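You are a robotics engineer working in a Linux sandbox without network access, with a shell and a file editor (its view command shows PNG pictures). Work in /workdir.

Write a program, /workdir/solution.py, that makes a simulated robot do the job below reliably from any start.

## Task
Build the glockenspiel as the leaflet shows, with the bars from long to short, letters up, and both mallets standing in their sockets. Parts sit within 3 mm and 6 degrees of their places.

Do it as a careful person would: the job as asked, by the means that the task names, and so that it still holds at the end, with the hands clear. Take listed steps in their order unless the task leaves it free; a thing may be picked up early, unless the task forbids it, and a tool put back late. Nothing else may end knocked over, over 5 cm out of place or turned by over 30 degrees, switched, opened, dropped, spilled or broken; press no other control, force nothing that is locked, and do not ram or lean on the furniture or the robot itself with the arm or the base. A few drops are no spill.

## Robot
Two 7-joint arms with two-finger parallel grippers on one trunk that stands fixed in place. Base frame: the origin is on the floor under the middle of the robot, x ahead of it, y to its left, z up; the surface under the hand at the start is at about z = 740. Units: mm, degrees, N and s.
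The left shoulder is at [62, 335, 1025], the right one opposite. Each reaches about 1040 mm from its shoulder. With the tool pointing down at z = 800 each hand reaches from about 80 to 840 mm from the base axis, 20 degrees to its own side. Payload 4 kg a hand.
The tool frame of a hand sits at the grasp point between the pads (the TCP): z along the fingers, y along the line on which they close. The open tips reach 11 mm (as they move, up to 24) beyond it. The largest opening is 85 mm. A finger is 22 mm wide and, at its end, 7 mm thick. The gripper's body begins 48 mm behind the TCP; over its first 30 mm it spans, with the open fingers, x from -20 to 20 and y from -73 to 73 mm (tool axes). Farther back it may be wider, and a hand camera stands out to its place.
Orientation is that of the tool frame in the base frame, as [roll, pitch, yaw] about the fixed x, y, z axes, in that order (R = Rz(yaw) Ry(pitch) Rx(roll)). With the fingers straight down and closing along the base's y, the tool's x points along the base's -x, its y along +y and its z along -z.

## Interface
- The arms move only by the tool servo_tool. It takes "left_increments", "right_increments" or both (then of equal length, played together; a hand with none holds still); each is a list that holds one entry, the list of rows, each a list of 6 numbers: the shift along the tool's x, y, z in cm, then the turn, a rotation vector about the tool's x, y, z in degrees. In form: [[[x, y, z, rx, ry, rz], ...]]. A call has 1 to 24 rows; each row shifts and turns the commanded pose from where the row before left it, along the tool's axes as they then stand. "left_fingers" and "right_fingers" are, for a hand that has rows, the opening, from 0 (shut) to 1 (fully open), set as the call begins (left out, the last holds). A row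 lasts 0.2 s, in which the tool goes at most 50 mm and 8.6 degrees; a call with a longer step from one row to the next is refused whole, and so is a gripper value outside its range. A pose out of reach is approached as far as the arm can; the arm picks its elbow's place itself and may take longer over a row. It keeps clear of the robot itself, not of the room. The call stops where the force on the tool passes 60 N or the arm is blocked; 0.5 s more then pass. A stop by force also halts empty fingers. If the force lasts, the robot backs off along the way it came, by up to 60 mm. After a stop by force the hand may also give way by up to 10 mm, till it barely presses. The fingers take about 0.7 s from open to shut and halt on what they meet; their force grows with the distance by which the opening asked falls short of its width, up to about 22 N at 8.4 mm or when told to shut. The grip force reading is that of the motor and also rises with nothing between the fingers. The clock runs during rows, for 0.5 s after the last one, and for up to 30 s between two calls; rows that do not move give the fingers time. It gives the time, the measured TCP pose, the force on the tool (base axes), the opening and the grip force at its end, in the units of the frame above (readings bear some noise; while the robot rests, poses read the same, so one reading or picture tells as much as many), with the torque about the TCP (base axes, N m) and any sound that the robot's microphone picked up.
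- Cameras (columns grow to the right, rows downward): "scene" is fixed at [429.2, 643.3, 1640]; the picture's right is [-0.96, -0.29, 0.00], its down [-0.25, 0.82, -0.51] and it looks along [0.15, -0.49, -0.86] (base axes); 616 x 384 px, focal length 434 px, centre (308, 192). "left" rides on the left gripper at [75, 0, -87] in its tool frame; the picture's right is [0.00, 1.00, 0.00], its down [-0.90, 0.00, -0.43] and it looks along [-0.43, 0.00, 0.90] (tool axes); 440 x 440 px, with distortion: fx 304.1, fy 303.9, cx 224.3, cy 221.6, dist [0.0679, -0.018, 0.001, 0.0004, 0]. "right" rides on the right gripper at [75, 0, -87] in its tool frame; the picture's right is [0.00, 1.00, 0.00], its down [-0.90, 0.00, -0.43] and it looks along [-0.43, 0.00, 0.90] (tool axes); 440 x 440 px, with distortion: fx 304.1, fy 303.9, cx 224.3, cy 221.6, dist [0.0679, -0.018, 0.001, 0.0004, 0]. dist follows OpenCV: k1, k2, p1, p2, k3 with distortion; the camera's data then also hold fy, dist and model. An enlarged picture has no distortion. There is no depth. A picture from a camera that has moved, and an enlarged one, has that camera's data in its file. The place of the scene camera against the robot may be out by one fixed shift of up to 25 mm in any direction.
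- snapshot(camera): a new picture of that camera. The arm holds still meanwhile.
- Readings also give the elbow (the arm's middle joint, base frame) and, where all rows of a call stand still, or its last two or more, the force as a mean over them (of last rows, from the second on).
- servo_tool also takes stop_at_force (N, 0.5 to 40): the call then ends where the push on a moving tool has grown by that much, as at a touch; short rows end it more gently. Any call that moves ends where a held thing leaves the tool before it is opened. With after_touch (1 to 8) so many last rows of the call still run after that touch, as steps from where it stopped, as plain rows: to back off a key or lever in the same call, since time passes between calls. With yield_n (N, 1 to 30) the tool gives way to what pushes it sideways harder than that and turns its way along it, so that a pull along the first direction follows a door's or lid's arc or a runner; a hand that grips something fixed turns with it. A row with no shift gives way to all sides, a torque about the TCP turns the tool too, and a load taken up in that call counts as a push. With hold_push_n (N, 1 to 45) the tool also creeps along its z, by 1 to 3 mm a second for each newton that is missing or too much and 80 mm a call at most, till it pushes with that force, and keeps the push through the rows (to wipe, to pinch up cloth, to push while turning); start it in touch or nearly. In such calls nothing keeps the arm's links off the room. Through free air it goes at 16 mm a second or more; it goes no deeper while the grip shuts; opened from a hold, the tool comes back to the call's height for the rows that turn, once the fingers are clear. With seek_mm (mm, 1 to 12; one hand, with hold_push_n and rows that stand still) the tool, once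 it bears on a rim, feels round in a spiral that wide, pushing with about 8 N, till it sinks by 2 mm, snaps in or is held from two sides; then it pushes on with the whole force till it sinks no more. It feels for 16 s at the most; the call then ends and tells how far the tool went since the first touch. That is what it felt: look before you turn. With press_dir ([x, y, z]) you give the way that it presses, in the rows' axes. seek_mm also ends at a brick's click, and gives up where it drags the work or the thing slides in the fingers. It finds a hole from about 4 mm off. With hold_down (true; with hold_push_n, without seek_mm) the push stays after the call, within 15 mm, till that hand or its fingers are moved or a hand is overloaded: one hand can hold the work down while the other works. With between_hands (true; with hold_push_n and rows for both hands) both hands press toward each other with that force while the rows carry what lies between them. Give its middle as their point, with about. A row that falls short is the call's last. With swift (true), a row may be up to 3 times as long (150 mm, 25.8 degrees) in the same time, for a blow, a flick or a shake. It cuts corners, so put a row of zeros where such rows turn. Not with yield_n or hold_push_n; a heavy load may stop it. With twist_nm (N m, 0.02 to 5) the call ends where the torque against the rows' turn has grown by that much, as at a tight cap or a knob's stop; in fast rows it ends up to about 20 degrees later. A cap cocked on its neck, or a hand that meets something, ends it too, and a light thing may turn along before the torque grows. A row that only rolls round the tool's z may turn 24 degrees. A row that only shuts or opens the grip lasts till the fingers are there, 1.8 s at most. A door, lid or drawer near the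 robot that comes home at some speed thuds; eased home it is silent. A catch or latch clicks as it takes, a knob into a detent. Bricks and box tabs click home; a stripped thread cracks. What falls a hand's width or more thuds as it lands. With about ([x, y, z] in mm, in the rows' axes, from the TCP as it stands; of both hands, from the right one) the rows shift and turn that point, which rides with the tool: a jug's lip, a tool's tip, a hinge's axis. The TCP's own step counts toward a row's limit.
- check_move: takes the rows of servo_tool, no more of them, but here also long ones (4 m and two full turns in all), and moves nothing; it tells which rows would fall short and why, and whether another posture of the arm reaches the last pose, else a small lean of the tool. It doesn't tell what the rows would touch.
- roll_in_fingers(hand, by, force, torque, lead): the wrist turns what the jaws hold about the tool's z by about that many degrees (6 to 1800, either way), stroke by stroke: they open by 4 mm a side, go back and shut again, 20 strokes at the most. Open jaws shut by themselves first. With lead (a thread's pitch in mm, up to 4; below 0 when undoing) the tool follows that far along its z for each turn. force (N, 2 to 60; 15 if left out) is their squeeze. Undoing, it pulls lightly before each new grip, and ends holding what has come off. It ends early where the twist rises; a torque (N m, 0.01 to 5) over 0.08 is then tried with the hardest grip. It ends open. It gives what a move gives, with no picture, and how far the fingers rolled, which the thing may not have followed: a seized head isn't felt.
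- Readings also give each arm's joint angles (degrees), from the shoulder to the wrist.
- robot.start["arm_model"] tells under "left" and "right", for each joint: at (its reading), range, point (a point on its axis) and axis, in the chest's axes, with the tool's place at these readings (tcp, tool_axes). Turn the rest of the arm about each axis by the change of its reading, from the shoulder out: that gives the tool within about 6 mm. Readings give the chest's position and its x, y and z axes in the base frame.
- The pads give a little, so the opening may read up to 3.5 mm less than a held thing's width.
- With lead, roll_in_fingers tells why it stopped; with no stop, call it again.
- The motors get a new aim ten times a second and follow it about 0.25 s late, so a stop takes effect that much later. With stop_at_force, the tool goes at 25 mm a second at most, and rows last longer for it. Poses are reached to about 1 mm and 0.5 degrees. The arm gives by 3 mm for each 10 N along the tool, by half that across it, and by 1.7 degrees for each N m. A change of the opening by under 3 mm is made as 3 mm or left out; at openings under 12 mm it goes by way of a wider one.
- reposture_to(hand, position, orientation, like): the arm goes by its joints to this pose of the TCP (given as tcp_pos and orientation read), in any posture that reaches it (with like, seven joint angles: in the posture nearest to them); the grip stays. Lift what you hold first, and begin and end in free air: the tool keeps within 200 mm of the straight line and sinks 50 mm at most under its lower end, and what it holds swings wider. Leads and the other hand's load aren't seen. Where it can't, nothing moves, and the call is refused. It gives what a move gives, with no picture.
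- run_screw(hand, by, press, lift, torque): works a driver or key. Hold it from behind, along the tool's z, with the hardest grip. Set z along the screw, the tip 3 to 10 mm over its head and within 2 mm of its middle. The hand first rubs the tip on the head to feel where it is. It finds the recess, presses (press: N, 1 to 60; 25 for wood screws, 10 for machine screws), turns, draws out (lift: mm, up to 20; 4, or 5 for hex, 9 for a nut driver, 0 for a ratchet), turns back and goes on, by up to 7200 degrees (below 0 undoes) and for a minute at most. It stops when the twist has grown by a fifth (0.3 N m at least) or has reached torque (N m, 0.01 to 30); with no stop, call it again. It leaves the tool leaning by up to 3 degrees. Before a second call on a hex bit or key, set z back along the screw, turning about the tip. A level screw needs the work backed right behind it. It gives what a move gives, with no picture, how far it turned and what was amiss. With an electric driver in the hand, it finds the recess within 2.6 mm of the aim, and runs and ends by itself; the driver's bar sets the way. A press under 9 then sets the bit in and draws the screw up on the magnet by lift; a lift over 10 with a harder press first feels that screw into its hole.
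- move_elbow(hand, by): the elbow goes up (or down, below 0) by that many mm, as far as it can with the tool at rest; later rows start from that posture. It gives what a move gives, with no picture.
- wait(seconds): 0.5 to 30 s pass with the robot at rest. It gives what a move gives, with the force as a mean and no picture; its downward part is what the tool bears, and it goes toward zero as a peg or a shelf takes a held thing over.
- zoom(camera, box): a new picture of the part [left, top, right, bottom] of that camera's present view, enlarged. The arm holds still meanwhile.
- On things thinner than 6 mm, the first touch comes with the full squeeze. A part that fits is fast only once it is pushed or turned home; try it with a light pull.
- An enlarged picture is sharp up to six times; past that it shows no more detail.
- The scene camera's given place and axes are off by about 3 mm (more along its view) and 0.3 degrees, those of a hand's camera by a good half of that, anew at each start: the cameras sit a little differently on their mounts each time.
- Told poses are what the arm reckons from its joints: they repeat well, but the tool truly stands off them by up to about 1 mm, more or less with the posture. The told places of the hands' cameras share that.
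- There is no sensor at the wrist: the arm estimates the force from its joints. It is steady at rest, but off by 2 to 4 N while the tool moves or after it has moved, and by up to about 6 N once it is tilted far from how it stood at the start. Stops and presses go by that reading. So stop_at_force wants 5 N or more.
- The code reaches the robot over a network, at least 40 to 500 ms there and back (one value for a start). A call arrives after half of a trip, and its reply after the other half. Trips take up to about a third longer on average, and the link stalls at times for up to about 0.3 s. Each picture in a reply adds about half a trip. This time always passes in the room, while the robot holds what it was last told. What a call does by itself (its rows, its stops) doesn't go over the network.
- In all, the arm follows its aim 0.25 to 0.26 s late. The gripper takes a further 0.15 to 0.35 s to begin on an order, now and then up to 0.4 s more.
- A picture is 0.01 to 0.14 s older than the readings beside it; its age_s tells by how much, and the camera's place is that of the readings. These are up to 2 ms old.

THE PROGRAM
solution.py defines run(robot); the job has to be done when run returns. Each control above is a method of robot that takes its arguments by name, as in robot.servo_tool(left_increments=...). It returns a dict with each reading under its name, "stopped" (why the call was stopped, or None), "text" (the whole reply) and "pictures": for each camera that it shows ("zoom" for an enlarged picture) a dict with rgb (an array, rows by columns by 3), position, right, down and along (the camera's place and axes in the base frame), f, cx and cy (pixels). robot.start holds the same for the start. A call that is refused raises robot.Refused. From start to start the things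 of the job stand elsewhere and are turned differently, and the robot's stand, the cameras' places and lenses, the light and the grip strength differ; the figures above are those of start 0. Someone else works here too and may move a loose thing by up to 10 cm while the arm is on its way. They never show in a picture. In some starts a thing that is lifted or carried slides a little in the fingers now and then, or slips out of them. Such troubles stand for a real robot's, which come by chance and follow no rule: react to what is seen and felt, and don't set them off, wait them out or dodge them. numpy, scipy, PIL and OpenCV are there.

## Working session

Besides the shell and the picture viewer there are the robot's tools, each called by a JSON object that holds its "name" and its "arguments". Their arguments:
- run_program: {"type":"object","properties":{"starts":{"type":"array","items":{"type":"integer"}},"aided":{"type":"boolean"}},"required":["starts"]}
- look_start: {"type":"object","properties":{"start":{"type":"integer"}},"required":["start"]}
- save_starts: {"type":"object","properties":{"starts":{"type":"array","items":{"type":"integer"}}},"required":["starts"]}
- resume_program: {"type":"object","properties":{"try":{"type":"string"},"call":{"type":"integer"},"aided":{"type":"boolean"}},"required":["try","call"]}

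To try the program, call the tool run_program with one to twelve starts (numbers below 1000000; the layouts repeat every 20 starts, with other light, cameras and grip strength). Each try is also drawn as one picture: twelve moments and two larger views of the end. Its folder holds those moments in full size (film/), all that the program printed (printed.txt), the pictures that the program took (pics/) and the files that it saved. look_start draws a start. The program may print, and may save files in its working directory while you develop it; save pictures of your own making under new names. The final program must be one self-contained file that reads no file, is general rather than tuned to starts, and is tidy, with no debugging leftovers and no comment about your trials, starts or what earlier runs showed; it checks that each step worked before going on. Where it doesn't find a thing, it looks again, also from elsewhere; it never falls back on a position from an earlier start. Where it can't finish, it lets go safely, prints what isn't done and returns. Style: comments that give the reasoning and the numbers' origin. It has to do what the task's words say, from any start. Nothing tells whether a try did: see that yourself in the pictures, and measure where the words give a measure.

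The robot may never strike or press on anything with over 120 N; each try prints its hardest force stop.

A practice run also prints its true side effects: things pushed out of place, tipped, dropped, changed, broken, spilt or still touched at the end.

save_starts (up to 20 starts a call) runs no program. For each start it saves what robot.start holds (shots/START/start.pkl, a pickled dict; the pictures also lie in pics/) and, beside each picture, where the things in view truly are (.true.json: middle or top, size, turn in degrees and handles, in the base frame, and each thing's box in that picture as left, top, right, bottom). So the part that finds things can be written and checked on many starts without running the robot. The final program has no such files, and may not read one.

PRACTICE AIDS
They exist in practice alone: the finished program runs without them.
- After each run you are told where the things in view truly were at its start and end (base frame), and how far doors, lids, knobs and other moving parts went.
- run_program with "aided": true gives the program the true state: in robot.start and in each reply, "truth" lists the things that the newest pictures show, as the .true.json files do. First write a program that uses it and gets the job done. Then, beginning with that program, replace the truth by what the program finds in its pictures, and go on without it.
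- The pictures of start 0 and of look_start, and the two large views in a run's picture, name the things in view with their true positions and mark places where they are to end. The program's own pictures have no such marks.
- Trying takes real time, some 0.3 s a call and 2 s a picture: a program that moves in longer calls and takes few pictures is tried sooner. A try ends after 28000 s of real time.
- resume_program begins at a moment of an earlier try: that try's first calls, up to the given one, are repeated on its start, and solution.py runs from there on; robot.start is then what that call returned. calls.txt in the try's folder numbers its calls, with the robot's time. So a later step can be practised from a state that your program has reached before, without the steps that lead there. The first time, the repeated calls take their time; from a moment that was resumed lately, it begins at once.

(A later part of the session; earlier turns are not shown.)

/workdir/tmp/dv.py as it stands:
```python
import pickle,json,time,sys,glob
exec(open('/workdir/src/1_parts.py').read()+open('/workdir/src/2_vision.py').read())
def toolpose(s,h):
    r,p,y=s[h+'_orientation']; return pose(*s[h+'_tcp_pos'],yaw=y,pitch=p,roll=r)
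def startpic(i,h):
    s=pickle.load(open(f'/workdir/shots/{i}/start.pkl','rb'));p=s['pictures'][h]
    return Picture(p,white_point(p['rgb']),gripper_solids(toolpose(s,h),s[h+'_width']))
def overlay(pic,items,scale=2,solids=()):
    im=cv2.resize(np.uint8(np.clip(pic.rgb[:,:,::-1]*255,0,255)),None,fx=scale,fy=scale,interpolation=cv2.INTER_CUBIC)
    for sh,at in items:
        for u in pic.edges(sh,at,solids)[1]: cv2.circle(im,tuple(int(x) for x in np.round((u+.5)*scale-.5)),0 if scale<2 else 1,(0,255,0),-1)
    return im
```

```bash
cd /workdir && sed -n 340,661p src/4_build.py
```

```text
    def release(self, arm):
        """Opens just enough and draws the fingers back along their own line."""
        part, arm.load = arm.load[0], None
        arm.grip(part.width + 10)
        arm.move(arm.aim @ pose(z=-55 if isinstance(part, Mallet) else -25))

    # ------------------------------------------------------------ putting right what lies badly

    def free_spots(self, part):
        """A few poses on bare table, with room for the fingers, near to where both arms reach best."""
        room = np.array([(x, y, 0) for x in np.arange(*(part.ends[:, 0] + (-10, 14)), 4) for y in range(-40, 41, 4)
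                         if abs(y) < 18 or abs(x) < 45])
        views = []
        for picture in self.survey(self.frame_at[0, 3] - 40, 0) + self.survey(self.frame_at[0, 3] + 80, 0):
            _, saturation, brightness = cv2.split(picture.hsv)
            white = (saturation < .15) & (brightness > .65 * np.percentile(brightness, 85))     # light shade passes too
            views.append((picture, np.float32(white)))
        free = []
        for x, y, yaw in sorted(product(range(340, 700, 15), range(-210, 211, 15), range(-90, 90, 15)),
                                key=lambda spot: np.hypot(spot[0] - 440, spot[1]) + abs(spot[2]) / 3):
            points = apply(pose(x, y, TABLE, yaw), room)
            bare = sum(picture.sample(white, points[None]) for picture, white in views)
            if np.min(bare) > .5 and points[:, 0].max() < self.back:        # the leaflet is white too
                free += [pose(x, y, TABLE + part.rests[1], yaw + turn, part.slope) for turn in (0, 180)]
            if len(free) >= 16:
                break
        return free

    def lay_down(self, arm, places):
        """Lays the held part down, by feel, at the easiest of these places."""
        part, held = arm.load
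        hold = part.landing @ np.linalg.inv(held)
        cost, place = self.laying(arm, hold, places)
        if np.isinf(cost):
            raise Setback(f'there is no room to lay the {part.name} down')
        self.travel(arm, raised(place @ hold, 32))
        arm.feel(raised(place @ hold, 8), 4) or arm.feel(raised(place @ hold, -1.5), 1.2)
        arm.check_load()
        self.rest = self.last_seen = place
        self.release(arm)

    def shift(self, part, at, along):
        """Moves a part to where it can be taken well: home to the ribs, which give the fingers a deep hold,
        or else to a free spot.  Tells whether an arm could reach both.  Home gets one try only, in case
        something else has come to lie there."""
        shape = RailByPin() if isinstance(part, Rail) else part

        def plan_for(places):
            return self.plan(shape, levelled(at), self.grasps(shape, along),
                             lambda arm, hold: self.laying(arm, shape.landing @ hold, places)[0])

        places = [] if self.home is None else [self.home, self.home @ pose(yaw=180)]
        choice = plan_for(places) or plan_for(places := self.free_spots(part))
        if choice:
            arm, hold = choice
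            self.pick(arm, shape, self.inspect(arm, shape, at, hold)[0], hold)
            self.lay_down(arm, places)
            self.home = None
        return bool(choice)

    def turn_over(self, bar, at):
        """A bar that lies on its face goes from hand to hand: one takes it near an end and holds it upright,
        and the other takes it from the front.  Tells whether one of the arms could reach it for that."""
        choice = self.plan(bar, at, [(grasp(flip, 0, bar.depth, -31), 0) for flip in (0, 180)], lambda arm, hold: 0)
        if not choice:
            return False
        giver, hold = choice
        taker, = (arm for arm in self.arms if arm is not giver)
        self.pick(giver, bar, self.inspect(giver, bar, at, hold)[0], hold)
        # Both hands lie 5 degrees short of level, with the cameras up, and their bodies 55 mm over the pins.
        self.travel(giver, pose(460, 0, TABLE + 170, yaw=-90 * np.sign(giver.shoulder[1]), pitch=-85) @ DOWN)
        front = self.see_load(giver, giver.look()) @ pose(z=BAR_THICK, roll=180)
        front = front @ pose(yaw=180 * (front[2, 0] < 0))
        hold = grasp(0, 10, bar.depth)
        try:
            self.travel(taker, front @ pose(z=140) @ hold, opening=bar.width + 14)
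            taker.move(front @ pose(z=65) @ hold)
            picture = taker.look()
            front, quality = refine(picture, bar, front, (6, 6, 0, 0, 0, 3), (4, 4, 4, 0, 1, 1))
            side = letter_side(picture, bar, front)
            if quality < .6 or not side:
                raise Setback(f'the front of the {bar.name} does not show')
            self.seize(taker, bar, front, hold)
            taker.load, self.active = (bar, taker.load[1] @ pose(yaw=90 - 90 * side)), taker
            self.release(giver)
        finally:
            idle = giver if self.active is taker else taker
            idle.move(idle.aim @ pose(z=-100), opening=bar.width + 14)
            self.park(idle)
        return True

    def fetch(self, part, seat, attempt):
        """Finds the part and takes it in a grasp that also suits its seat.  Tells whether it is in hand: a part
        that lies badly is first laid down better."""
        shape, at = self.find([part, FallenRail()] if isinstance(part, Rail) else [part], self.last_seen)
        self.note_extent(shape, at)
        self.last_seen = at
        flat = shape is part and not aslant(at)
        on_ribs = flat and abs(at[2, 3] - TABLE - part.rests[0]) < 5
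        if on_ribs and attempt == 0:
            self.rest = self.home = raised(levelled(at, flat=True), TABLE + part.rests[0] - at[2, 3])
        along = (0, 0, -25, 25)[attempt % 4]        # where tries have failed, a rib or a pin may be in the fingers' way
        if flat and self.rest is not None and np.linalg.norm((at - self.rest)[:3, 3]) < 15:
            at = pose(*at[:2, 3], yaw=heading(at) - heading(self.rest)) @ pose(*-self.rest[:2, 3]) @ self.rest
        else:
            self.rest = None
            if not (on_ribs and attempt % 2) and self.shift(shape, at, along):
                return False
            if not flat:
                raise Setback(f'the {part.name} cannot be moved to a free spot')
        for _ in range(2):          # the close look may show the letter the other way round
            choice = self.plan(part, at, self.seating_grasps(part), lambda arm, hold: self.placing(arm, part, seat, hold)[0])
            if not choice:
                break
            arm, hold = choice
            at, picture = self.inspect(arm, part, at, hold)
            side = letter_side(picture, part, at) if isinstance(part, Bar) else 1
            if side > 0:
                self.pick(arm, part, at, hold)
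                self.check_hold(arm)
                return True
            if side == 0:
                if self.turn_over(part, at):
                    return True
                break
            at = at @ pose(yaw=180)
        self.home = None            # no arm reaches both the part and its seat
        if not self.shift(part, at, along):
            raise Setback(f'the {part.name} is out of reach')
        return False

    # ------------------------------------------------------------ putting it on

    def exact_seat(self, picture, part, seat, solids):
        """A bar goes by the pins themselves, as each rail has a third of a millimetre of play on its dowels."""
        if not isinstance(part, Bar):
            return self.frame_at @ seat
        pins = []
        for rail, place in self.frame.fitted[:2]:
            at, _ = fit(picture, rail, self.frame_at @ place, (.3, .3, .05, 0, 0, .06), solids + self.frame.solids_at(self.frame_at))
            pins.append(apply(at, (Rail.pins[part.index], 0, FELT_TOP)))
        x, y, _ = pins[0] - pins[1]
        return pose(*np.mean(pins, 0), yaw=np.degrees(np.arctan2(y, x)))

    def thread(self, arm, goal, attempt):
        """Lowers the held part over its pins or into its socket.  Tells whether it got far enough down."""
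        part, held = arm.load
        hold = np.linalg.inv(held)
        # Heights over the seat: where the part meets its pins or socket, how far down it is sent, how far it has to get.
        if isinstance(part, Mallet):
            points, entry, end, needed = part.tip[None], SOCKET_DEPTH, -6, 8
        elif isinstance(part, Rail):        # a rail that is let go before it is down may jam aslant
            points, entry, end, needed = part.holes, DOWEL_TOP - WALL_TOP, -3.5, 3
        else:       # the bars lie 4.5 mm apart, so the finger tips have to stay over the neighbour's top
            corners = apply(goal @ hold, [(x, y, finger_reach(BAR_WIDTH)) for x in (-11, 11) for y in (-17, 17)])
            under = TABLE + part.seat[2, 3] - corners[:, 2].min()
            points, entry = part.holes, PIN_TOP - FELT_TOP
            end, needed = under + BAR_THICK + .5 if part.index else .5, entry - 3
        way = [at @ hold for at in threading(part, raised(goal, entry), attempt)]
        arm.move(*([raised(way[0], 28)] if arm.aim[2, 3] > way[0][2, 3] + 15 else []), raised(way[0], 7))
        trim = arm.creep(way[0], apply(held, points[:1] if isinstance(part, Rail) else points))
        if not arm.follow([trim @ tool for tool in way[1:]], 9):
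            arm.feel(trim @ raised(goal, end) @ hold, 1.2, 9)
        arm.check_load()
        at = arm.tool @ held if isinstance(part, Mallet) else self.see_load(arm, arm.look())
        error = apply(at, points) - apply(goal, points)
        down = (error[:, 2] < needed).all() and np.linalg.norm(error[:, :2], axis=1).max() < 3
        if not down and not isinstance(part, Mallet):       # pulled up aslant, it would wedge and lift the frame
            arm.move(raised(goal, entry + 2) @ np.linalg.inv(arm.load[1]))
        return down

    def see_foot(self, arm, goal):
        """Where the held mallet meets the height of the socket's top, or None if it does not end there.
        How far away the tip is hardly shows in a picture, but once it stands on the rim its height tells."""
        top = pose(*apply(goal, Mallet.tip + (SOCKET_DEPTH, 0, 0)), yaw=heading(arm.tool))
        picture = arm.look(around=arm.look().project(top[:3, 3]))
        at, quality = refine(picture, Foot(), top, (8, 3, 0, 0, 0, 0), (2, 2, 0, 0, 0, 0))
        return at[:3, 3] if quality > .5 else None

    def insert(self, arm, part, seat, attempt):
        """Carries the part to its seat and threads it on.  Tells whether it went on; if not, it is still held."""
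        hold = np.linalg.inv(arm.load[1])
        cost, turn = self.placing(arm, part, seat, hold)
        if np.isinf(cost):
            raise Setback(f'the {part.name} cannot be put on as it is held')
        self.travel(arm, self.outlook(part, self.frame_at @ seat @ turn @ hold))
        picture = arm.look()
        solids = part.solids_at(self.see_load(arm, picture))
        if not self.see_frame(picture, solids):
            self.find_frame()
            return False
        goal = self.exact_seat(picture, part, seat, solids) @ turn
        down = self.thread(arm, goal, attempt)
        for _ in range(3 if isinstance(part, Mallet) else 0):
            foot = self.see_foot(arm, goal)
            if down or foot is None:        # beside the socket it would go down as far, but show more of itself
                down = down and foot is not None
                break
            shift = (foot - apply(arm.tool @ arm.load[1], part.tip)) * (1, 1, 0)
            arm.load = part, np.linalg.inv(arm.tool) @ pose(*shift) @ arm.tool @ arm.load[1]
            arm.move(raised(arm.aim, 8))
            down = self.thread(arm, goal, attempt)
        if not down:
            arm.move(raised(arm.aim, 45))
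        return down

    def shows_seated(self, picture, part, seat, doubt):
        """Whether frame and part, each measured in this picture, belong together."""
        if not self.see_frame(picture, part.solids_at(self.frame_at @ seat), doubt):
            return False
        wanted, solids = self.frame_at @ seat, self.frame.solids_at(self.frame_at)
        if isinstance(part, Mallet):    # it leans by 2 degrees, as far as the socket's play lets it
            at, quality = refine(picture, part, wanted, (0, 4, 4, 0, 2, 2), (2, 2, 2, 0, 1, 1), solids)
            points, room = [part.tip, part.head], (6, 11)
        else:
            at, quality = fit(picture, part, wanted, (2, 2, 2, 2, 2, 1), solids)
            points, room = part.holes, 4.5      # a part that has missed its pins lies 15 mm high or 5 mm aside
        return quality > .6 and (np.linalg.norm(apply(at, points) - apply(wanted, points), axis=1) < room).all()

    def seated(self, arm, part, seat):
        """Lets go and tells whether the part stays on its seat.  A no is checked from two more sides."""
        view, self.last_seen = self.outlook(part, arm.aim), self.frame_at @ seat
        if isinstance(part, Mallet):
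            self.standing.append(seat)
        try:
            self.release(arm)
            for tool in (view, raised(view, 30) @ pose(y=20)):
                arm.move(tool, opening=60)
                if self.shows_seated(arm.look(), part, seat, doubt=0):
                    return True
        except Setback as setback:
            print(setback)
        self.find_frame()
        return self.shows_seated(self.sights[0], part, seat, doubt=2)

    def put_on(self, part, seat):
        """Tells whether the part got onto its seat."""
        self.last_seen = self.rest = None
        if not isinstance(part, Rail):      # a fallen rail can be stood up where the other one lay
            self.home = None
        searches = 0
        for attempt in range(14):
            try:
                if self.active and self.active.load:
                    raise Setback(f'the {part.name} is still in hand')
                if not self.fetch(part, seat, attempt):
                    continue
                if not any(self.insert(self.active, part, seat, k) for k in range(4)):
                    raise Setback(f'the {part.name} does not go on')
                if not self.seated(self.active, part, seat):
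                    raise Setback(f'the {part.name} does not sit right')
                self.frame.fitted.append((part, seat))
                return True
            except Setback as setback:
                self.clear_up(part, setback)
                searches += isinstance(setback, Missing)
                if searches == 2:
                    break
        return False

    def clear_up(self, part, setback):
        """After a setback: lays back what is still held, and looks whether the frame has moved."""
        print(setback)
        arm = self.active
        if arm is None:
            return
        rest, self.rest = self.rest, None
        try:
            if arm.load:
                held_part, held = arm.load
                back = [at for at in (rest, self.home) if at is not None and np.isfinite(self.cost(arm, at @ np.linalg.inv(held)))]
                self.lay_down(arm, back or self.free_spots(held_part))
            elif arm.opening < 25:      # shut on nothing, or on something unforeseen: look for the part round here
                self.last_seen = arm.tool
                arm.grip(arm.opening + 10)
            if found := self.spot([[picture] for picture in self.survey(*self.frame_at[:2, 3])], [self.frame]):
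                self.frame_at = found[1]
        except Setback as another:
            print(another)
            self.park(arm)

    def withdraw(self):
        """Sets down what is still held, by feel and right where it is, and takes the hand away."""
        arm = self.active
        if arm.load:
            try:
                arm.feel(raised(arm.aim, TABLE + 25 - arm.aim[2, 3]), 4)
                self.release(arm)
            except Setback as setback:
                print(setback)
        self.park(arm)

    def build(self):
        for arm in self.arms:
            self.park(arm)
        for picture, shape in product(self.sights, (Rail(), Bar(0), Bar(4), Bar(6))):     # the rails and the back row
            for _, at in locate(picture, shape, 2):
                self.note_extent(shape, at)
        try:
            self.find_frame()
        except Setback as setback:
            print(f'Nothing is built: {setback}')
            return
        for arm in self.arms:
            self.gauge(arm)
        # The mallets lie on the right.  The socket that is farther from there comes first, to stay out of the way.
        sockets = sorted((pose(x, y, SOCKET_TOP - SOCKET_DEPTH - Mallet.tip[0], pitch=-90) for x, y in SOCKETS),
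                         key=lambda seat: -np.linalg.norm((self.frame_at @ seat)[:2, 3] - (400, -400)))
        steps = ([(Rail(), seat) for seat in Rail.seats] + [(Bar(k), Bar(k).seat) for k in range(11)]
                 + [(Mallet(), seat) for seat in sockets])
        for part, seat in steps[len(self.frame.fitted):]:
            if not self.put_on(part, seat):
                break
        left = [part.name for part, _ in steps[len(self.frame.fitted):]]
        print('Not put on: ' + ', '.join(left) if left else 'The glockenspiel is built.')


def run(robot):
    builder = Builder(robot)
    builder.build()
    if builder.active:
        builder.withdraw()
```

```bash
cd /workdir && cat src/debug.py; cat tmp/ev.sh tmp/sm.sh tmp/ed.py; ls runs | tail -20
```

```text
# ================= development hooks (not part of the final program)
import pickle as _pk, sys as _sys, traceback as _tb, builtins as _bi, time as _time
_L = open('log.txt', 'w'); _N = [0]; _ST = {'t': 0, 'calls': 0, 'truth': None}
def _log(*a):
    _bi.print('%5.0f' % _ST['t'], *a, file=_L, flush=True)
def print(*a):
    _log('PRINT', *a); _bi.print(*a)
def _desc(s): return (type(s).__name__, getattr(s, 'index', None), [(_desc(p), a) for p, a in getattr(s, 'fitted', [])])
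def _mk(d): return globals()[d[0]](*([d[1]] if d[1] is not None else []))
def _f(v): return '[' + ' '.join('%.2f' % x for x in v) + ']'
def _p(T): return '[%.1f %.1f %.1f|%.1f %.1f %.1f]' % (*T[:3, 3], *Rotation.from_matrix(T[:3, :3]).as_euler('xyz', degrees=True))
_look = Arm.look
def _look2(self, around=None):
    pic = _look(self, around); _N[0] += 1; pic.n = _N[0]
    d = dict(pic.__dict__); d['rgb'] = np.float16(d['rgb']); d.pop('hsv'); d['tool'] = self.tool; d['opening'] = self.opening
    _pk.dump(d, open('p%03d.pkl' % pic.n, 'wb')); _log('look', pic.n, self.side, _p(self.tool), self.opening)
    return pic
Arm.look = _look2
_fit = fit; _FITS = []
def fit(picture, shape, at, doubts, solids=()):
    out, q = _fit(picture, shape, at, doubts, solids); n = getattr(picture, 'n', 0); fr = _sys._getframe(1)
    while fr.f_code.co_name in ('refine', '<genexpr>', '<listcomp>'): fr = fr.f_back
    who = fr.f_code.co_name
    if who not in ('locate', 'hunt'): _log('  fit', n, who, shape.name, 'q=%.2f' % q, _p(out), 'moved', _f(offset(at, out)))
    _FITS.append((n, who, _desc(shape), at, out, q, list(solids), doubts))
    return out, q
_servo = Arm.servo
def _servo2(self, poses, opening=None, **o):
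    s = _servo(self, poses, opening, **o); r = self._reply
    _log('servo', _ST['calls'], _sys._getframe(1).f_code.co_name, self.side[0], len(poses), _p(self.tool), 'lag', _f(offset(poses[-1], self.tool)), 'w', self.opening,
         'F', r[self.side + '_contact_force'], 'q', [int(x) for x in r[self.side + '_joint angles']], 'ey', int(r[self.side + '_elbow'][1]), s or '', [l for l in r['text'].split('\n') if 'sound' in l or 'heard' in l] or '')
    return s
Arm.servo = _servo2
_read = Arm.read
def _read2(self, reply):
    self._reply = reply; _ST['t'] = reply.get('t', _ST['t']); _read(self, reply)
Arm.read = _read2
def _trace(name):
    f = getattr(Builder, name)
    def g(self, *a, **k):
        if name in ('put_on', 'insert'):
            _ST.setdefault('states', {})[_ST['calls']] = _pk.dumps(dict(frame_at=self.frame_at, fitted=[(_desc(p), x) for p, x in self.frame.fitted], back=self.back, active=self.active and self.active.side,
                arms=[dict(mount=m.mount, white=m.white, aim=m.aim, load=m.load and (_desc(m.load[0]), m.load[1])) for m in self.arms], start={k: v for k, v in _ST['start'].items() if k != 'pictures'}))
            _log('STATE', _ST['calls'], name)
        _log('>>', name, *[getattr(x, 'name', getattr(x, 'side', '')) for x in a]); r = f(self, *a, **k)
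        if name == 'see_load': _log('   held', _p(a[0].load[1]), 'mount', _f(a[0].mount))
        elif name == 'free_spots': _log('   plan spots', len(r), r and _p(r[0]))
        elif name == 'plan': _log('   plan', r and r[0].side, r and _p(r[1]))
        elif isinstance(r, (bool, np.bool_)): _log('<<', name, r)
        return r
    setattr(Builder, name, g)
for _n in ('put_on', 'inspect', 'lay_down', 'turn_over', 'find', 'shift', 'seize', 'free_spots', 'shows_seated', 'thread', 'park', 'pick', 'insert', 'seated', 'see_load', 'plan', 'survey'): _trace(_n)
class _Count:
    def __init__(s, r): s.r = r; s.start = r.start; s.Refused = r.Refused
    def __getattr__(s, k):
        f = getattr(s.r, k)
        def g(**a):
            _ST['calls'] += 1; r = f(**a)
            if r.get('truth'): _ST['truth'] = r['truth']
            return r
        return g
_insert = Builder.insert
def _truth(part):
    T = _ST['truth'] or []; T = T['things'] if isinstance(T, dict) else T
    for t in T:
        if (t['size'][1] == part.length and 'bar' in t['name'] if isinstance(part, Bar) else part.name.split()[-1] in t['name'] and 'board' not in t['name']):
            _log('  TRUTH', t['name'], t['centre'], t['size'], {k: v for k, v in t.items() if k not in ('name', 'centre', 'size', 'box')})
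def _insert2(self, arm, part, seat, attempt):
    n = _ST['step']
    if 'DROPS' in globals() and n in DROPS and n not in _ST.setdefault('dropped', set()):
        _ST['dropped'].add(n); rng = np.random.default_rng(int(abs(self.frame_at[0, 3]) * 1000) + n)
        hold = np.linalg.inv(arm.load[1]); turn = self.placing(arm, part, seat, hold)[1]
        goal = self.outlook(part, self.frame_at @ seat @ turn @ hold)
        way = arm.way(*(lifted(t, self.safe_height(arm)) for t in (arm.aim, goal)), 10, arm.last_joint)[0]
        far = rng.uniform(*globals().get('SPAN', (0, 220)))
        k = int(np.argmin([abs(np.linalg.norm((w - way[0])[:3, 3]) - far) for w in way]))
        arm.move(lifted(arm.aim, self.safe_height(arm)), way[k]); _log('DROP', k, len(way), _p(arm.tool @ arm.load[1]))
        arm.servo([arm.aim], part.width + 14); arm.servo([arm.aim], 0); arm.check_load()
    return _insert(self, arm, part, seat, attempt)
Builder.insert = _insert2
_put_on = Builder.put_on
def _put_on2(self, part, seat):
    global letter_side
    n = _ST['step'] = _ST.get('step', len(self.frame.fitted) - 1) + 1
    if n in globals().get('FLIPS', ()):
        _, at = self.find([part]); self.rest = home = raised(levelled(at, flat=True), TABLE + RIBS - at[2, 3]); keep = letter_side; letter_side = lambda *a: 1
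        try:
            _log('DROP flip'); self.turn_over(part, home); self.lay_down(self.active, [home, home @ pose(yaw=180)])
        except Setback as s: self.clear_up(part, s)
        letter_side = keep
    ok = _put_on(self, part, seat)
    if not ok and 'DROPS' in globals() and n > 1: _log('PRINT FAILED', part.name); return not self.active.load
    return ok
Builder.put_on = _put_on2
_find = Builder.find
def _find2(self, shapes, near=None):
    try: return _find(self, shapes, near)
    finally:
        if near is not None and shapes[0] is not self.frame: _truth(shapes[0])
Builder.find = _find2
_hunt = hunt
def hunt(pictures, shape, count=4):
    r = _hunt(pictures, shape, count); _log('  hunt', [p.n for p in pictures], shape.name, *['%.2f %s' % (q, _p(a)) for q, a in r if q > .3]); return r
_run = run
def run(robot):
    t0 = _time.time()
    robot = _Count(robot)
    if 'RESUME' in globals():
        S = _pk.loads(_pk.load(open(RESUME[0] + '/states.pkl', 'rb'))[RESUME[1]]); _ST['calls'] = RESUME[1]
        st = dict(S['start']); st.update(robot.wait(seconds=.5)); st['pictures'] = {h: robot.snapshot(camera=h)['pictures'][h] for h in ('left', 'right')}
        robot.start = st; init = Builder.__init__
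        def init2(self, r):
            init(self, r); self.frame_at, self.back = S['frame_at'], S['back']; self.frame.fitted = [(_mk(d), x) for d, x in S['fitted']]
            for m, d in zip(self.arms, S['arms']):
                m.mount, m.white, m.aim, m.load = d['mount'], d['white'], d['aim'], d['load'] and (_mk(d['load'][0]), d['load'][1])
                if m.side == S['active']: self.active = m
            self.sights = []; self.standing = [x for p, x in self.frame.fitted if isinstance(p, Mallet)]
        Builder.__init__ = init2
    _ST['start'] = robot.start
    try: _run(robot)
    except Exception: _log(_tb.format_exc()); _bi.print(_tb.format_exc()[-150:])
    _pk.dump(_FITS, open('fits.pkl', 'wb')); _pk.dump(_ST.get('states'), open('states.pkl', 'wb')); _log('real', _time.time() - t0)
#!/bin/bash
# ev.sh run start t0 t1 : events only
d=/workdir/runs/$(printf %03d $1)_start$2; awk -v a=${3:-0} -v b=${4:-99999} '$1+0>=a && $1+0<=b' $d/log.txt | grep -E 'PRINT|DROP|TRUTH|hunt|>> (put_on|shift|turn_over|lay_down)|inspect .*q=|Error|File|  plan' | awk '{k=$2 $3; if ($2=="fit" && k==p) next; p=k; print}' | sed 's/ moved.*//; s/  */ /g' | cut -c1-${5:-190}
#!/bin/bash
# sm.sh run start from to width: compact log of one start
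d=/workdir/runs/$(printf %03d $1)_start$2; awk -v a=${3:-0} -v b=${4:-99999} '$1+0>=a && $1+0<=b' $d/log.txt | grep -v -e ' locate ' -e '>> see_load' -e STATE | cut -c1-${5:-200}
def sub(path, old, new):
    s=open(path).read(); assert s.count(old)==1, (path, s.count(old), old); open(path,'w').write(s.replace(old,new))
def between(path, a, b, new):
    s=open(path).read(); i=s.index(a); j=s.index(b,i); open(path,'w').write(s[:i]+new+s[j:])
P,V,A,B,D=['/workdir/src/%s.py'%n for n in('1_parts','2_vision','3_arm','4_build','debug')]
015_start19
015_start4
016_start1
016_start14
017_start1
017_start14
018_start1
018_start14
019_start10
019_start11
019_start13
019_start15
019_start16
019_start17
019_start7
019_start9
020_start13
020_start18
020_start7
020_start9
```

```bash
cd /workdir && tmp/ev.sh 20 18 2150 99999 170 | head -90
```

```text
 2153 hunt [335, 336] 90 mm orange bar 0.62 [514.9 293.0 749.6|0.0 0.0 172.4] 0.61 [515.7 292.9 753.0|0.0 0.0 172.8]
 2153 TRUTH short orange chime bar [514.0, 292.0, 756.0] [20.0, 90.0, 4.0] {'yaw': -97.0, 'tilt': 0, 'foot_top_z': [754.0, 758.0]}
 2153 plan left [0.0 0.0 19.6|180.0 0.0 0.0]
 2160 fit 337 inspect 90 mm orange bar q=0.82 [516.7 291.7 755.9|0.3 -1.7 -7.4]
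 2184 >> put_on 85 mm yellow bar 
 2184 plan left [0.0 0.0 19.6|180.0 0.0 0.0]
 2197 fit 342 inspect 85 mm yellow bar q=0.89 [369.2 322.4 754.6|0.0 -0.0 1.7]
 2208 DROP 11 34 [363.1 206.4 834.0|-0.3 0.4 -30.6]
 2210 PRINT the 85 mm yellow bar slipped out of the fingers
 2222 hunt [345, 346] 85 mm yellow bar 0.71 [360.1 204.7 750.7|0.0 0.0 140.7] 0.71 [360.1 204.6 751.0|0.0 0.0 140.6] 0.74 [360.0 204.6 750.8|0.0 0.0 140.7] 0.72 [360.1 20
 2222 TRUTH short yellow chime bar [358.0, 204.0, 756.0] [20.0, 85.0, 4.0] {'yaw': 51.0, 'tilt': 180, 'foot_top_z': [754.0, 758.0]}
 2222 plan right [0.0 0.0 19.6|180.0 0.0 180.0]
 2234 fit 347 inspect 85 mm yellow bar q=0.94 [358.1 203.7 754.3|0.2 0.6 141.0]
 2234 >> turn_over 85 mm yellow bar 
 2234 plan right [-31.0 0.0 19.6|180.0 0.0 0.0]
 2240 fit 348 inspect 85 mm yellow bar q=0.95 [356.4 206.1 754.2|0.6 -0.4 141.0]
 2276 PRINT the right arm fell short of a pose: stopped in row 4 (right hand): the arm was blocked (upper arm on something outside); the commanded pose is now the measure
 2289 PRINT the left arm fell short of a pose: out of reach
 2296 plan spots 16 [400.0 75.0 740.0|0.0 0.0 -15.0]
 2296 >> lay_down left 
 2330 hunt [354, 355] 85 mm yellow bar 0.78 [398.2 76.4 737.3|0.0 0.0 164.4]
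 2330 TRUTH short yellow chime bar [397.0, 75.0, 742.0] [20.0, 85.0, 4.0] {'yaw': 75.0, 'tilt': 0, 'foot_top_z': [740.0, 744.0]}
 2330 plan right [0.0 0.0 19.6|180.0 0.0 180.0]
 2341 fit 356 inspect 85 mm yellow bar q=0.89 [397.0 75.4 739.0|0.0 0.0 164.7]
 2367 >> put_on 80 mm green bar 
 2367 plan left [0.0 0.0 19.6|180.0 0.0 0.0]
 2376 fit 361 inspect 80 mm green bar q=0.95 [533.6 222.5 753.0|-0.0 -0.0 1.3]
 2386 DROP 2 31 [513.3 200.3 834.6|-0.1 0.1 -7.6]
 2389 PRINT the 80 mm green bar slipped out of the fingers
 2401 hunt [364, 365] 80 mm green bar
 2410 hunt [366, 367] 80 mm green bar 0.99 [489.5 211.5 750.8|0.0 0.0 46.1] 0.99 [489.4 211.5 750.6|0.0 0.0 46.1]
 2410 TRUTH short green chime bar [490.0, 209.0, 754.0] [20.0, 80.0, 4.0] {'yaw': -45.0, 'tilt': 9, 'foot_top_z': [746.0, 761.0]}
 2410 plan left [0.0 0.0 19.6|180.0 0.0 0.0]
 2417 fit 368 inspect 80 mm green bar q=0.95 [492.0 211.2 752.3|-1.6 -6.5 46.3]
 2425 PRINT the fingers missed the 80 mm green bar
 2436 hunt [370, 371] 80 mm green bar 0.32 [473.7 56.3 742.2|0.0 0.0 96.4] 0.32 [473.7 56.4 742.3|0.0 0.0 96.3] 0.32 [473.7 56.4 742.2|0.0 0.0 96.3]
 2445 hunt [372, 373] 80 mm green bar 0.98 [486.2 211.8 749.8|0.0 0.0 46.5]
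 2445 TRUTH short green chime bar [487.0, 210.0, 753.0] [20.0, 80.0, 4.0] {'yaw': -44.0, 'tilt': 9, 'foot_top_z': [746.0, 761.0]}
 2445 >> shift 80 mm green bar 
 2445 plan left [-25.0 0.0 19.6|180.0 0.0 0.0]
 2452 fit 374 inspect 80 mm green bar q=0.96 [488.9 211.6 752.7|-1.9 -6.6 46.6]
 2460 >> lay_down left 
 2474 hunt [375, 376] 80 mm green bar 1.00 [532.1 225.0 752.2|0.0 0.0 0.8] 1.00 [532.1 225.1 752.1|0.0 0.0 0.7] 1.00 [532.2 225.0 752.4|0.0 0.0 -179.2]
 2474 TRUTH short green chime bar [530.0, 224.0, 756.0] [20.0, 80.0, 4.0] {'yaw': -89.0, 'tilt': 0, 'foot_top_z': [754.0, 758.0]}
 2474 plan left [0.0 0.0 19.6|180.0 0.0 0.0]
 2480 fit 377 inspect 80 mm green bar q=0.91 [532.3 224.3 754.2|0.0 -0.0 1.0]
 2504 >> put_on mallet 
 2504 plan right [5.9 0.0 16.9|180.0 25.0 0.0]
 2540 fit 382 inspect mallet q=0.98 [465.4 -455.1 756.2|0.0 -0.0 -2.7]
 2554 DROP 19 26 [403.0 -258.4 925.7|-0.3 -54.1 81.0]
 2557 PRINT the mallet slipped out of the fingers
 2570 hunt [385, 386] mallet 0.81 [467.8 -409.5 758.1|0.0 0.0 -2.7] 0.53 [397.6 -169.0 750.2|0.0 0.0 74.5]
 2570 TRUTH wooden mallet [454.0, -410.0, 757.0] [19.0, 19.0, 175.0] {'yaw': -93.0, 'tilt': 90, 'foot_top_z': [746.0, 768.0]}
 2570 TRUTH wooden mallet [394.0, -182.0, 749.0] [19.0, 19.0, 175.0] {'yaw': -16.0, 'tilt': 90, 'foot_top_z': [737.0, 762.0]}
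 2570 plan right [5.9 0.0 16.9|180.0 25.0 0.0]
 2580 fit 387 inspect mallet q=0.98 [467.6 -410.2 755.4|0.0 -2.4 -2.8]
 2664 PRINT the mallet does not go on
 2664 >> lay_down right 
 2688 hunt [402, 403] mallet 0.95 [463.6 -453.8 757.7|0.0 0.0 -2.8]
 2688 TRUTH wooden mallet [450.0, -453.0, 757.0] [19.0, 19.0, 175.0] {'yaw': -93.0, 'tilt': 90, 'foot_top_z': [746.0, 768.0]}
 2688 TRUTH wooden mallet [394.0, -182.0, 749.0] [19.0, 19.0, 175.0] {'yaw': -16.0, 'tilt': 90, 'foot_top_z': [737.0, 762.0]}
 2688 plan right [5.9 0.0 16.9|180.0 25.0 0.0]
 2698 fit 404 inspect mallet q=0.98 [463.7 -454.1 756.7|0.0 -0.0 -2.7]
 2733 >> put_on mallet 
 2733 plan right [5.9 0.0 16.9|180.0 25.0 0.0]
 2767 fit 410 inspect mallet q=0.94 [397.3 -167.8 746.5|0.0 0.0 74.5]
 2780 DROP 11 13 [421.6 -192.6 923.3|-0.2 -65.0 103.0]
 2783 PRINT the mallet slipped out of the fingers
 2795 hunt [413, 414] mallet 0.81 [401.5 -129.4 776.5|0.9 -19.1 98.9]
 2795 TRUTH wooden mallet [324.0, -117.0, 834.0] [19.0, 19.0, 175.0] {'yaw': 27.0, 'tilt': 1, 'foot_top_z': [747.0, 922.0]}
 2795 TRUTH wooden mallet [403.0, -142.0, 771.0] [19.0, 19.0, 175.0] {'yaw': -9.0, 'tilt': 71, 'foot_top_z': [730.0, 813.0]}
 2795 >> shift mallet 
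 2795 plan left [0.0 0.0 14.6|180.0 0.0 180.0]
 2807 fit 415 inspect mallet q=0.65 [401.4 -133.3 778.2|0.7 -19.0 98.8]
 2816 >> lay_down left 
 2833 hunt [416, 417] mallet 0.61 [400.7 -164.6 749.5|0.0 0.0 74.9]
 2833 TRUTH wooden mallet [324.0, -117.0, 834.0] [19.0, 19.0, 175.0] {'yaw': 27.0, 'tilt': 1, 'foot_top_z': [747.0, 922.0]}
 2833 TRUTH wooden mallet [396.0, -178.0, 749.0] [19.0, 19.0, 175.0] {'yaw': -15.0, 'tilt': 90, 'foot_top_z': [736.0, 763.0]}
 2833 plan left [5.9 0.0 16.9|180.0 25.0 0.0]
 2841 fit 418 inspect mallet q=0.71 [398.9 -163.0 746.2|0.0 -0.0 75.0]
 2882 PRINT Not put on: mallet
```

```bash
cd /workdir && tmp/ev.sh 20 7 0 99999 170 | head -70
```

```text
 32 >> put_on pin rail 
 32 plan right [0.0 0.0 26.1|180.0 0.0 180.0]
 66 fit 3 inspect pin rail q=0.86 [496.5 -371.5 753.3|-0.0 -0.0 172.6]
 76 DROP 11 35 [481.2 -255.0 847.1|0.2 0.5 -136.3]
 78 PRINT the pin rail slipped out of the fingers
 88 hunt [6, 7] pin rail 0.89 [479.4 -253.0 769.2|0.0 0.0 42.6] 0.76 [467.1 -327.8 752.8|0.0 0.0 172.2] 0.88 [479.5 -253.0 769.3|0.0 0.0 42.6]
 88 hunt [6, 7] fallen pin rail
 88 TRUTH pin rail [468.0, -329.0, 768.0] [306.0, 14.0, 29.0] {'yaw': -8.0, 'tilt': 0, 'foot_top_z': [754.0, 783.0]}
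 88 TRUTH pin rail [481.0, -254.0, 783.0] [306.0, 14.0, 29.0] {'yaw': 42.0, 'tilt': 1, 'foot_top_z': [768.0, 799.0]}
 88 >> shift pin rail 
 88 plan right [0.0 0.0 40.0|180.0 0.0 90.0]
 120 fit 8 inspect pin rail q=0.90 [481.1 -252.2 769.5|0.8 -0.6 42.4]
 128 >> lay_down right 
 147 hunt [9, 10] pin rail 0.91 [497.1 -368.0 753.5|0.0 0.0 173.1] 0.87 [466.9 -328.1 753.3|0.0 0.0 172.4] 0.53 [641.6 -385.3 749.2|0.0 0.0 173.3] 0.88 [466.9 -328.1 753.
 147 hunt [9, 10] fallen pin rail
 147 TRUTH pin rail [468.0, -329.0, 768.0] [306.0, 14.0, 29.0] {'yaw': -8.0, 'tilt': 0, 'foot_top_z': [754.0, 783.0]}
 147 TRUTH pin rail [498.0, -369.0, 768.0] [306.0, 14.0, 29.0] {'yaw': 173.0, 'tilt': 0, 'foot_top_z': [754.0, 783.0]}
 147 plan right [0.0 0.0 26.1|180.0 0.0 180.0]
 180 fit 11 inspect pin rail q=0.89 [496.9 -367.9 754.3|-0.0 -0.0 173.1]
 213 >> put_on pin rail 
 213 plan right [0.0 0.0 26.1|180.0 0.0 180.0]
 229 fit 16 inspect pin rail q=0.89 [466.8 -328.3 754.1|-0.0 -0.0 172.4]
 239 DROP 10 30 [460.8 -221.0 849.4|0.2 0.3 -130.8]
 241 PRINT the pin rail slipped out of the fingers
 251 hunt [19, 20] pin rail
 251 hunt [19, 20] fallen pin rail 0.66 [468.1 -225.9 763.5|0.0 0.0 -128.1] 0.66 [468.1 -226.0 763.3|0.0 0.0 -128.2] 0.66 [468.4 -226.1 763.1|0.0 0.0 -128.1]
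 251 TRUTH pin rail [477.0, -233.0, 770.0] [306.0, 14.0, 29.0] {'yaw': 52.0, 'tilt': 90, 'foot_top_z': [753.0, 787.0]}
 251 TRUTH pin rail [508.0, -42.0, 784.0] [306.0, 14.0, 29.0] {'yaw': -39.0, 'tilt': 0, 'foot_top_z': [770.0, 799.0]}
 251 >> shift fallen pin rail 
 251 plan right [0.0 25.1 22.6|180.0 10.0 90.0]
 279 fit 21 inspect fallen pin rail q=0.69 [468.1 -225.7 764.1|-3.6 3.9 -128.1]
 285 PRINT something is in the way of the fingers at the fallen pin rail
 294 hunt [23, 24] pin rail
 294 hunt [23, 24] fallen pin rail 0.61 [466.5 -226.9 762.9|0.0 0.0 -128.1] 0.62 [466.4 -226.7 763.0|0.0 0.0 -128.1] 0.51 [512.7 -169.2 767.4|0.0 0.0 -128.6]
 294 TRUTH pin rail [475.0, -234.0, 770.0] [306.0, 14.0, 29.0] {'yaw': 52.0, 'tilt': 90, 'foot_top_z': [753.0, 787.0]}
 294 TRUTH pin rail [508.0, -42.0, 784.0] [306.0, 14.0, 29.0] {'yaw': -39.0, 'tilt': 0, 'foot_top_z': [770.0, 799.0]}
 294 >> shift fallen pin rail 
 294 plan right [0.0 25.1 22.6|180.0 10.0 90.0]
 321 fit 25 inspect fallen pin rail q=0.57 [466.3 -226.1 764.7|-3.9 4.0 -128.1]
 327 PRINT something is in the way of the fingers at the fallen pin rail
 336 hunt [27, 28] pin rail
 336 hunt [27, 28] fallen pin rail 0.58 [466.2 -226.9 763.6|0.0 0.0 -128.4] 0.58 [466.2 -226.8 763.7|0.0 0.0 -128.4] 0.49 [512.2 -169.0 767.4|5.4 6.1 -128.8]
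 336 TRUTH pin rail [475.0, -234.0, 770.0] [306.0, 14.0, 29.0] {'yaw': 52.0, 'tilt': 90, 'foot_top_z': [753.0, 787.0]}
 336 TRUTH pin rail [508.0, -42.0, 784.0] [306.0, 14.0, 29.0] {'yaw': -39.0, 'tilt': 0, 'foot_top_z': [770.0, 799.0]}
 336 >> shift fallen pin rail 
 336 plan right [0.0 25.1 22.6|180.0 10.0 90.0]
 362 fit 29 inspect fallen pin rail q=0.42 [466.4 -227.2 766.6|-1.4 1.9 -127.6]
 362 PRINT the fallen pin rail no longer lies where it was seen
 372 hunt [31, 32] pin rail
 372 hunt [31, 32] fallen pin rail 0.65 [465.9 -226.5 763.2|0.0 0.0 -128.2] 0.60 [466.8 -226.9 762.7|0.0 0.0 -128.0]
 372 TRUTH pin rail [475.0, -234.0, 770.0] [306.0, 14.0, 29.0] {'yaw': 52.0, 'tilt': 90, 'foot_top_z': [753.0, 787.0]}
 372 TRUTH pin rail [508.0, -42.0, 784.0] [306.0, 14.0, 29.0] {'yaw': -39.0, 'tilt': 0, 'foot_top_z': [770.0, 799.0]}
 372 >> shift fallen pin rail 
 372 plan right [0.0 25.1 22.6|180.0 10.0 90.0]
 400 fit 33 inspect fallen pin rail q=0.53 [466.3 -226.1 763.2|-1.1 3.5 -128.0]
 400 PRINT the fallen pin rail no longer lies where it was seen
 409 hunt [35, 36] pin rail
 409 hunt [35, 36] fallen pin rail 0.69 [466.1 -226.2 763.0|0.0 0.0 -128.1] 0.70 [466.2 -226.2 763.2|0.0 0.0 -128.3]
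 409 TRUTH pin rail [475.0, -234.0, 770.0] [306.0, 14.0, 29.0] {'yaw': 52.0, 'tilt': 90, 'foot_top_z': [753.0, 787.0]}
 409 TRUTH pin rail [508.0, -42.0, 784.0] [306.0, 14.0, 29.0] {'yaw': -39.0, 'tilt': 0, 'foot_top_z': [770.0, 799.0]}
 409 >> shift fallen pin rail 
 409 plan right [0.0 25.1 22.6|180.0 10.0 90.0]
 434 fit 37 inspect fallen pin rail q=0.52 [466.2 -225.9 763.5|-1.6 3.6 -128.0]
 434 PRINT the fallen pin rail no longer lies where it was seen
 444 hunt [39, 40] pin rail
 444 hunt [39, 40] fallen pin rail 0.66 [465.8 -226.5 763.0|0.0 0.0 -128.1]
 444 TRUTH pin rail [475.0, -234.0, 770.0] [306.0, 14.0, 29.0] {'yaw': 52.0, 'tilt': 90, 'foot_top_z': [753.0, 787.0]}
 444 TRUTH pin rail [508.0, -42.0, 784.0] [306.0, 14.0, 29.0] {'yaw': -39.0, 'tilt': 0, 'foot_top_z': [770.0, 799.0]}
 444 >> shift fallen pin rail 
 444 plan right [0.0 25.1 22.6|180.0 10.0 90.0]
```

```bash
cd /workdir && cat tmp/ov.py; python3 tmp/ov.py 020_start7 1.3 2 19 21 2>&1 | tail -3; tmp/sm.sh 20 7 275 287 230; tmp/sm.sh 20 18 2240 2290 260 | grep -v '>>' | head -30
```

```text
# ov.py rundir scale cols n n n : overlay the fits of those looks
exec(open('/workdir/tmp/dv.py').read())
def getpic(d,n):
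    p=Picture.__new__(Picture);p.__dict__=pickle.load(open('%s/p%03d.pkl'%(d,n),'rb'));p.rgb=np.float32(p.rgb);p.hsv=cv2.cvtColor(cv2.GaussianBlur(p.rgb,(0,0),.7),cv2.COLOR_RGB2HSV);return p
def mk(d):
    s=globals()[d[0]](*([d[1]] if d[1] is not None else []))
    if d[0]=='Frame': s.fitted=[(mk(p),a) for p,a in d[2]]
    return s
def rundir(k): return glob.glob('/workdir/runs/%03d_start%s'%(int(k.split('/')[0]),(k.split('/')+['*'])[1]))[0]
if __name__=='__main__' and sys.argv[0].endswith('ov.py'):
    d=rundir(sys.argv[1]);sc=float(sys.argv[2]);cols=int(sys.argv[3]);F=pickle.load(open(d+'/fits.pkl','rb'));ims=[]
    for n in map(int,sys.argv[4:]):
        p=getpic(d,n);im=overlay(p,[],sc);best={}
        for f in F:
            if f[0]==n and f[1]!='exact_seat' and (f[1]!='locate' or f[5]>.5): best[(f[1],f[2][0],f[2][1],tuple(np.round(f[4][:2,3]/30)) if f[1]=='locate' else 0)]=f
        for f in best.values():
            for u in p.edges(mk(f[2]),f[4],f[6])[1]: cv2.circle(im,tuple(int(x) for x in np.round((u+.5)*sc-.5)),0 if sc<1.9 else 1,(0,255,0) if f[1]!='see_load' else (255,0,255),-1)
        cv2.putText(im,str(n),(3,20),0,.7,(0,255,255),2);ims.append(im)
    while len(ims)%cols: ims.append(im*0)
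    cv2.imwrite('/workdir/tmp/a.png',np.vstack([np.hstack(ims[k:k+cols]) for k in range(0,len(ims),cols)]))
    def rundir(k): return glob.glob('/workdir/runs/%03d_start%s'%(int(k.split('/')[0]),(k.split('/')+['*'])[1]))[0]
                                                                  ~~~^^^^^^^^^^^^^^^^^
ValueError: invalid literal for int() with base 10: '020_start7'
  279 servo 83 move r 7 [456.7 -216.5 956.2|179.8 0.2 -38.3] lag [0.09 -0.41 -0.29 -0.20 -0.20 0.14] w 13.3 F [-0.5, 1.1, 0.9] q [31, 20, 21, 100, -8, 61, -45] ey -257  
  279 look 21 right [456.7 -216.5 956.2|179.8 0.2 -38.3] 13.3
  279   fit 21 inspect fallen pin rail q=0.69 [468.1 -225.7 764.1|-3.6 3.9 -128.1] moved [-0.26 -0.14 0.82 -3.54 3.88 -0.58]
  279   fit 21 inspect fallen pin rail q=0.41 [453.7 -245.9 764.8|-1.1 1.6 -127.6] moved [0.10 0.96 1.51 -1.05 1.62 -0.16]
  279   fit 21 inspect fallen pin rail q=0.47 [483.6 -206.6 762.8|1.7 1.4 -127.6] moved [1.23 0.20 -0.53 1.71 1.41 -0.20]
  279 >> pick right fallen pin rail  
  279 >> seize right fallen pin rail  
  281 servo 85 move r 4 [485.7 -243.8 818.2|-176.4 10.1 -37.6] lag [-0.03 -0.22 0.43 -0.29 -0.11 0.18] w 13.3 F [-0.5, -0.8, 0.1] q [13, 37, 13, 102, -23, 49, -23] ey -274  
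  283 servo 86 follow r 6 [486.6 -242.2 797.3|-175.9 10.0 -37.6] lag [-0.48 -0.63 -0.53 0.21 -0.01 0.17] w 13.3 F [0.1, -0.9, 1.4] q [13, 39, 12, 103, -25, 45, -21] ey -275  
  285 servo 87 follow r 7 [487.9 -242.7 796.8|-175.9 10.0 -37.5] lag [-0.81 -1.00 -10.09 0.20 -0.02 0.08] w 13.3 F [-0.1, -0.7, 2.2] q [13, 39, 12, 103, -25, 45, -21] ey -275 stopped in row 5 (right hand): the force on the tool ch
  285 PRINT something is in the way of the fingers at the fallen pin rail
  286 servo 88 grip r 1 [486.9 -242.7 796.4|-176.0 10.0 -37.5] lag [-0.71 0.64 0.49 0.10 -0.02 0.08] w 23.1 F [-0.1, -1.0, 2.5] q [13, 39, 12, 103, -25, 45, -21] ey -275  
  286 >> survey  
 2240 servo 1049 move r 12 [381.3 184.6 839.7|180.0 0.5 140.9] lag [0.72 -0.26 -0.52 0.00 0.09 0.08] w 34.3 F [-1.6, 0.3, 0.5] q [41, 57, -39, 64, 35, 69, 61] ey -105  
 2240 look 348 right [381.3 184.6 839.7|180.0 0.5 140.9] 34.3
 2240   fit 348 inspect 85 mm yellow bar q=0.95 [356.4 206.1 754.2|0.6 -0.4 141.0] moved [0.15 0.21 -0.05 0.43 -0.95 0.06]
 2242 servo 1051 move r 1 [379.6 186.7 806.9|-179.7 -0.6 140.7] lag [1.05 -0.52 -1.30 0.30 0.24 0.34] w 34.3 F [-1.2, -0.2, -0.1] q [40, 59, -39, 66, 35, 66, 61] ey -99  
 2244 servo 1052 follow r 6 [379.8 187.3 784.2|-179.7 -0.6 140.7] lag [1.13 0.07 -0.60 0.30 0.24 0.34] w 34.3 F [-0.9, -0.7, -0.4] q [41, 61, -38, 66, 36, 63, 60] ey -93  
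 2246 servo 1053 follow r 7 [379.9 187.4 777.0|179.8 -0.4 141.1] lag [1.07 0.21 -3.40 -0.20 0.04 -0.06] w 34.6 F [-1.4, -0.8, 6.0] q [41, 61, -37, 67, 37, 62, 60] ey -93  
 2247 servo 1054 grip r 1 [379.4 188.8 777.8|179.6 -0.4 141.2] lag [2.35 0.99 -4.19 -0.40 0.04 -0.16] w 19.9 F [-1.1, 0.5, 5.8] q [41, 61, -37, 67, 37, 62, 60] ey -91  
 2248 servo 1055 move r 2 [379.3 186.5 819.7|180.0 -0.4 141.1] lag [-1.39 -1.85 3.09 0.00 0.04 -0.06] w 19.9 F [-1.1, -1.6, -1.4] q [40, 58, -40, 65, 36, 67, 60] ey -103  
 2253 servo 1056 move r 20 [461.0 -1.7 907.0|-178.1 -85.0 87.9] lag [-3.14 1.00 -1.43 -0.19 0.00 0.18] w 19.9 F [-2.3, 0.5, -0.6] q [-40, 100, -79, 112, 11, 16, 92] ey -610  
 2253 look 349 right [461.0 -1.7 907.0|-178.1 -85.0 87.9] 19.9
 2253   fit 349 see_load 85 mm yellow bar q=0.77 [461.5 28.0 934.6|3.8 -83.9 86.0] moved [-0.34 0.28 -0.39 0.00 1.02 -0.24]
 2253    held [30.1 0.3 27.1|180.0 -1.1 0.2] mount [0.00 0.71 3.83]
 2259 servo 1058 move l 15 [465.6 316.2 958.6|179.8 -44.8 -29.4] lag [0.06 0.91 0.21 0.05 0.16 0.01] w 33.6 F [0.8, 6.2, 2.4] q [13, 9, 43, 139, -85, 43, 129] ey 319  
 2262 servo 1059 move l 14 [461.5 183.4 920.7|174.2 -86.1 -84.7] lag [0.31 0.54 1.02 -0.26 0.06 0.03] w 33.6 F [-2.8, 3.4, 1.9] q [-17, 58, 7, 107, -69, 97, 168] ey 440  
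 2264 servo 1060 move l 2 [461.9 111.0 928.2|175.0 -86.0 -85.5] lag [-0.26 -0.10 -1.13 -0.25 -0.05 0.07] w 33.6 F [-1.3, 4.1, 1.2] q [-9, 56, 3, 112, -77, 91, 169] ey 396  
 2264 look 350 left [461.9 111.0 928.2|175.0 -86.0 -85.5] 33.6
 2264   fit 350 turn_over 85 mm yellow bar q=0.95 [460.9 22.7 935.4|-176.8 -83.5 86.6] moved [-0.80 0.38 -1.36 -0.00 -0.48 -0.04]
 2265 servo 1062 move l 1 [460.3 75.3 932.5|176.9 -86.5 -87.3] lag [0.75 0.77 0.34 -0.16 -0.04 0.18] w 33.6 F [-1.9, 3.5, 1.3] q [-6, 55, 1, 113, -81, 89, 169] ey 377  
 2267 servo 1063 follow l 6 [460.6 54.3 934.6|177.0 -86.5 -87.2] lag [0.30 0.40 -0.49 0.04 -0.03 0.18] w 33.6 F [-0.3, 4.8, -0.2] q [-4, 55, 0, 114, -84, 87, 169] ey 364  
 2269 servo 1064 follow l 7 [461.3 43.7 935.4|177.1 -86.4 -87.4] lag [0.00 -0.34 0.19 -0.06 -0.14 0.18] w 33.6 F [-2.4, 4.4, 0.7] q [-3, 55, 0, 114, -85, 86, 169] ey 358  
 2271 servo 1065 grip l 1 [461.1 43.9 935.4|176.7 -86.4 -87.0] lag [-0.01 -0.14 -0.01 -0.06 -0.13 0.16] w 19.9 F [-2.6, 4.2, 1.3] q [-3, 55, 0, 114, -85, 86, 169] ey 358  
 2272 servo 1066 grip r 1 [460.7 -1.4 907.1|-178.0 -85.0 87.7] lag [-2.38 0.50 -0.86 -0.25 0.00 0.16] w 30.4 F [-2.3, -0.2, 1.8] q [-40, 99, -79, 112, 11, 16, 92] ey -610  
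 2273 servo 1067 move r 1 [460.4 -26.6 909.2|-178.3 -85.0 88.2] lag [-2.49 0.22 -1.14 -0.05 0.00 0.12] w 30.4 F [-0.5, -0.2, 0.6] q [-44, 99, -79, 112, 11, 20, 92] ey -628  
 2274 servo 1068 move r 3 [460.9 -126.5 917.5|-178.7 -85.0 88.6] lag [-2.43 0.76 -1.16 -0.05 0.00 0.06] w 34.3 F [-0.1, 0.5, 0.3] q [-57, 98, -80, 110, 11, 35, 93] ey -688  
 2276 servo 1069 move r 19 [458.2 -125.2 922.0|-173.3 -81.3 81.7] lag [219.93 -252.70 78.00 32.78 76.39 -36.54] w 34.3 F [-1.1, -0.8, 0.8] q [-57, 93, -79, 113, 11, 31, 89] ey -691 stopped in row 4 (right hand): the arm was blocked (upper arm on something outs
 2276 PRINT the right arm fell short of a pose: stopped in row 4 (right hand): the arm was blocked (upper arm on something outside); the commanded pose is now the measured one
 2282 << turn_over True
 2289 servo 1071 move l 19 [442.5 21.9 921.1|179.4 -68.5 -56.2] lag [45.63 -32.36 0.26 -47.88 28.55 36.47] w 19.9 F [0.7, 4.0, 2.7] q [-29, 84, -83, 145, -18, -57, 93] ey 545  
 2289 PRINT the left arm fell short of a pose: out of reach
```

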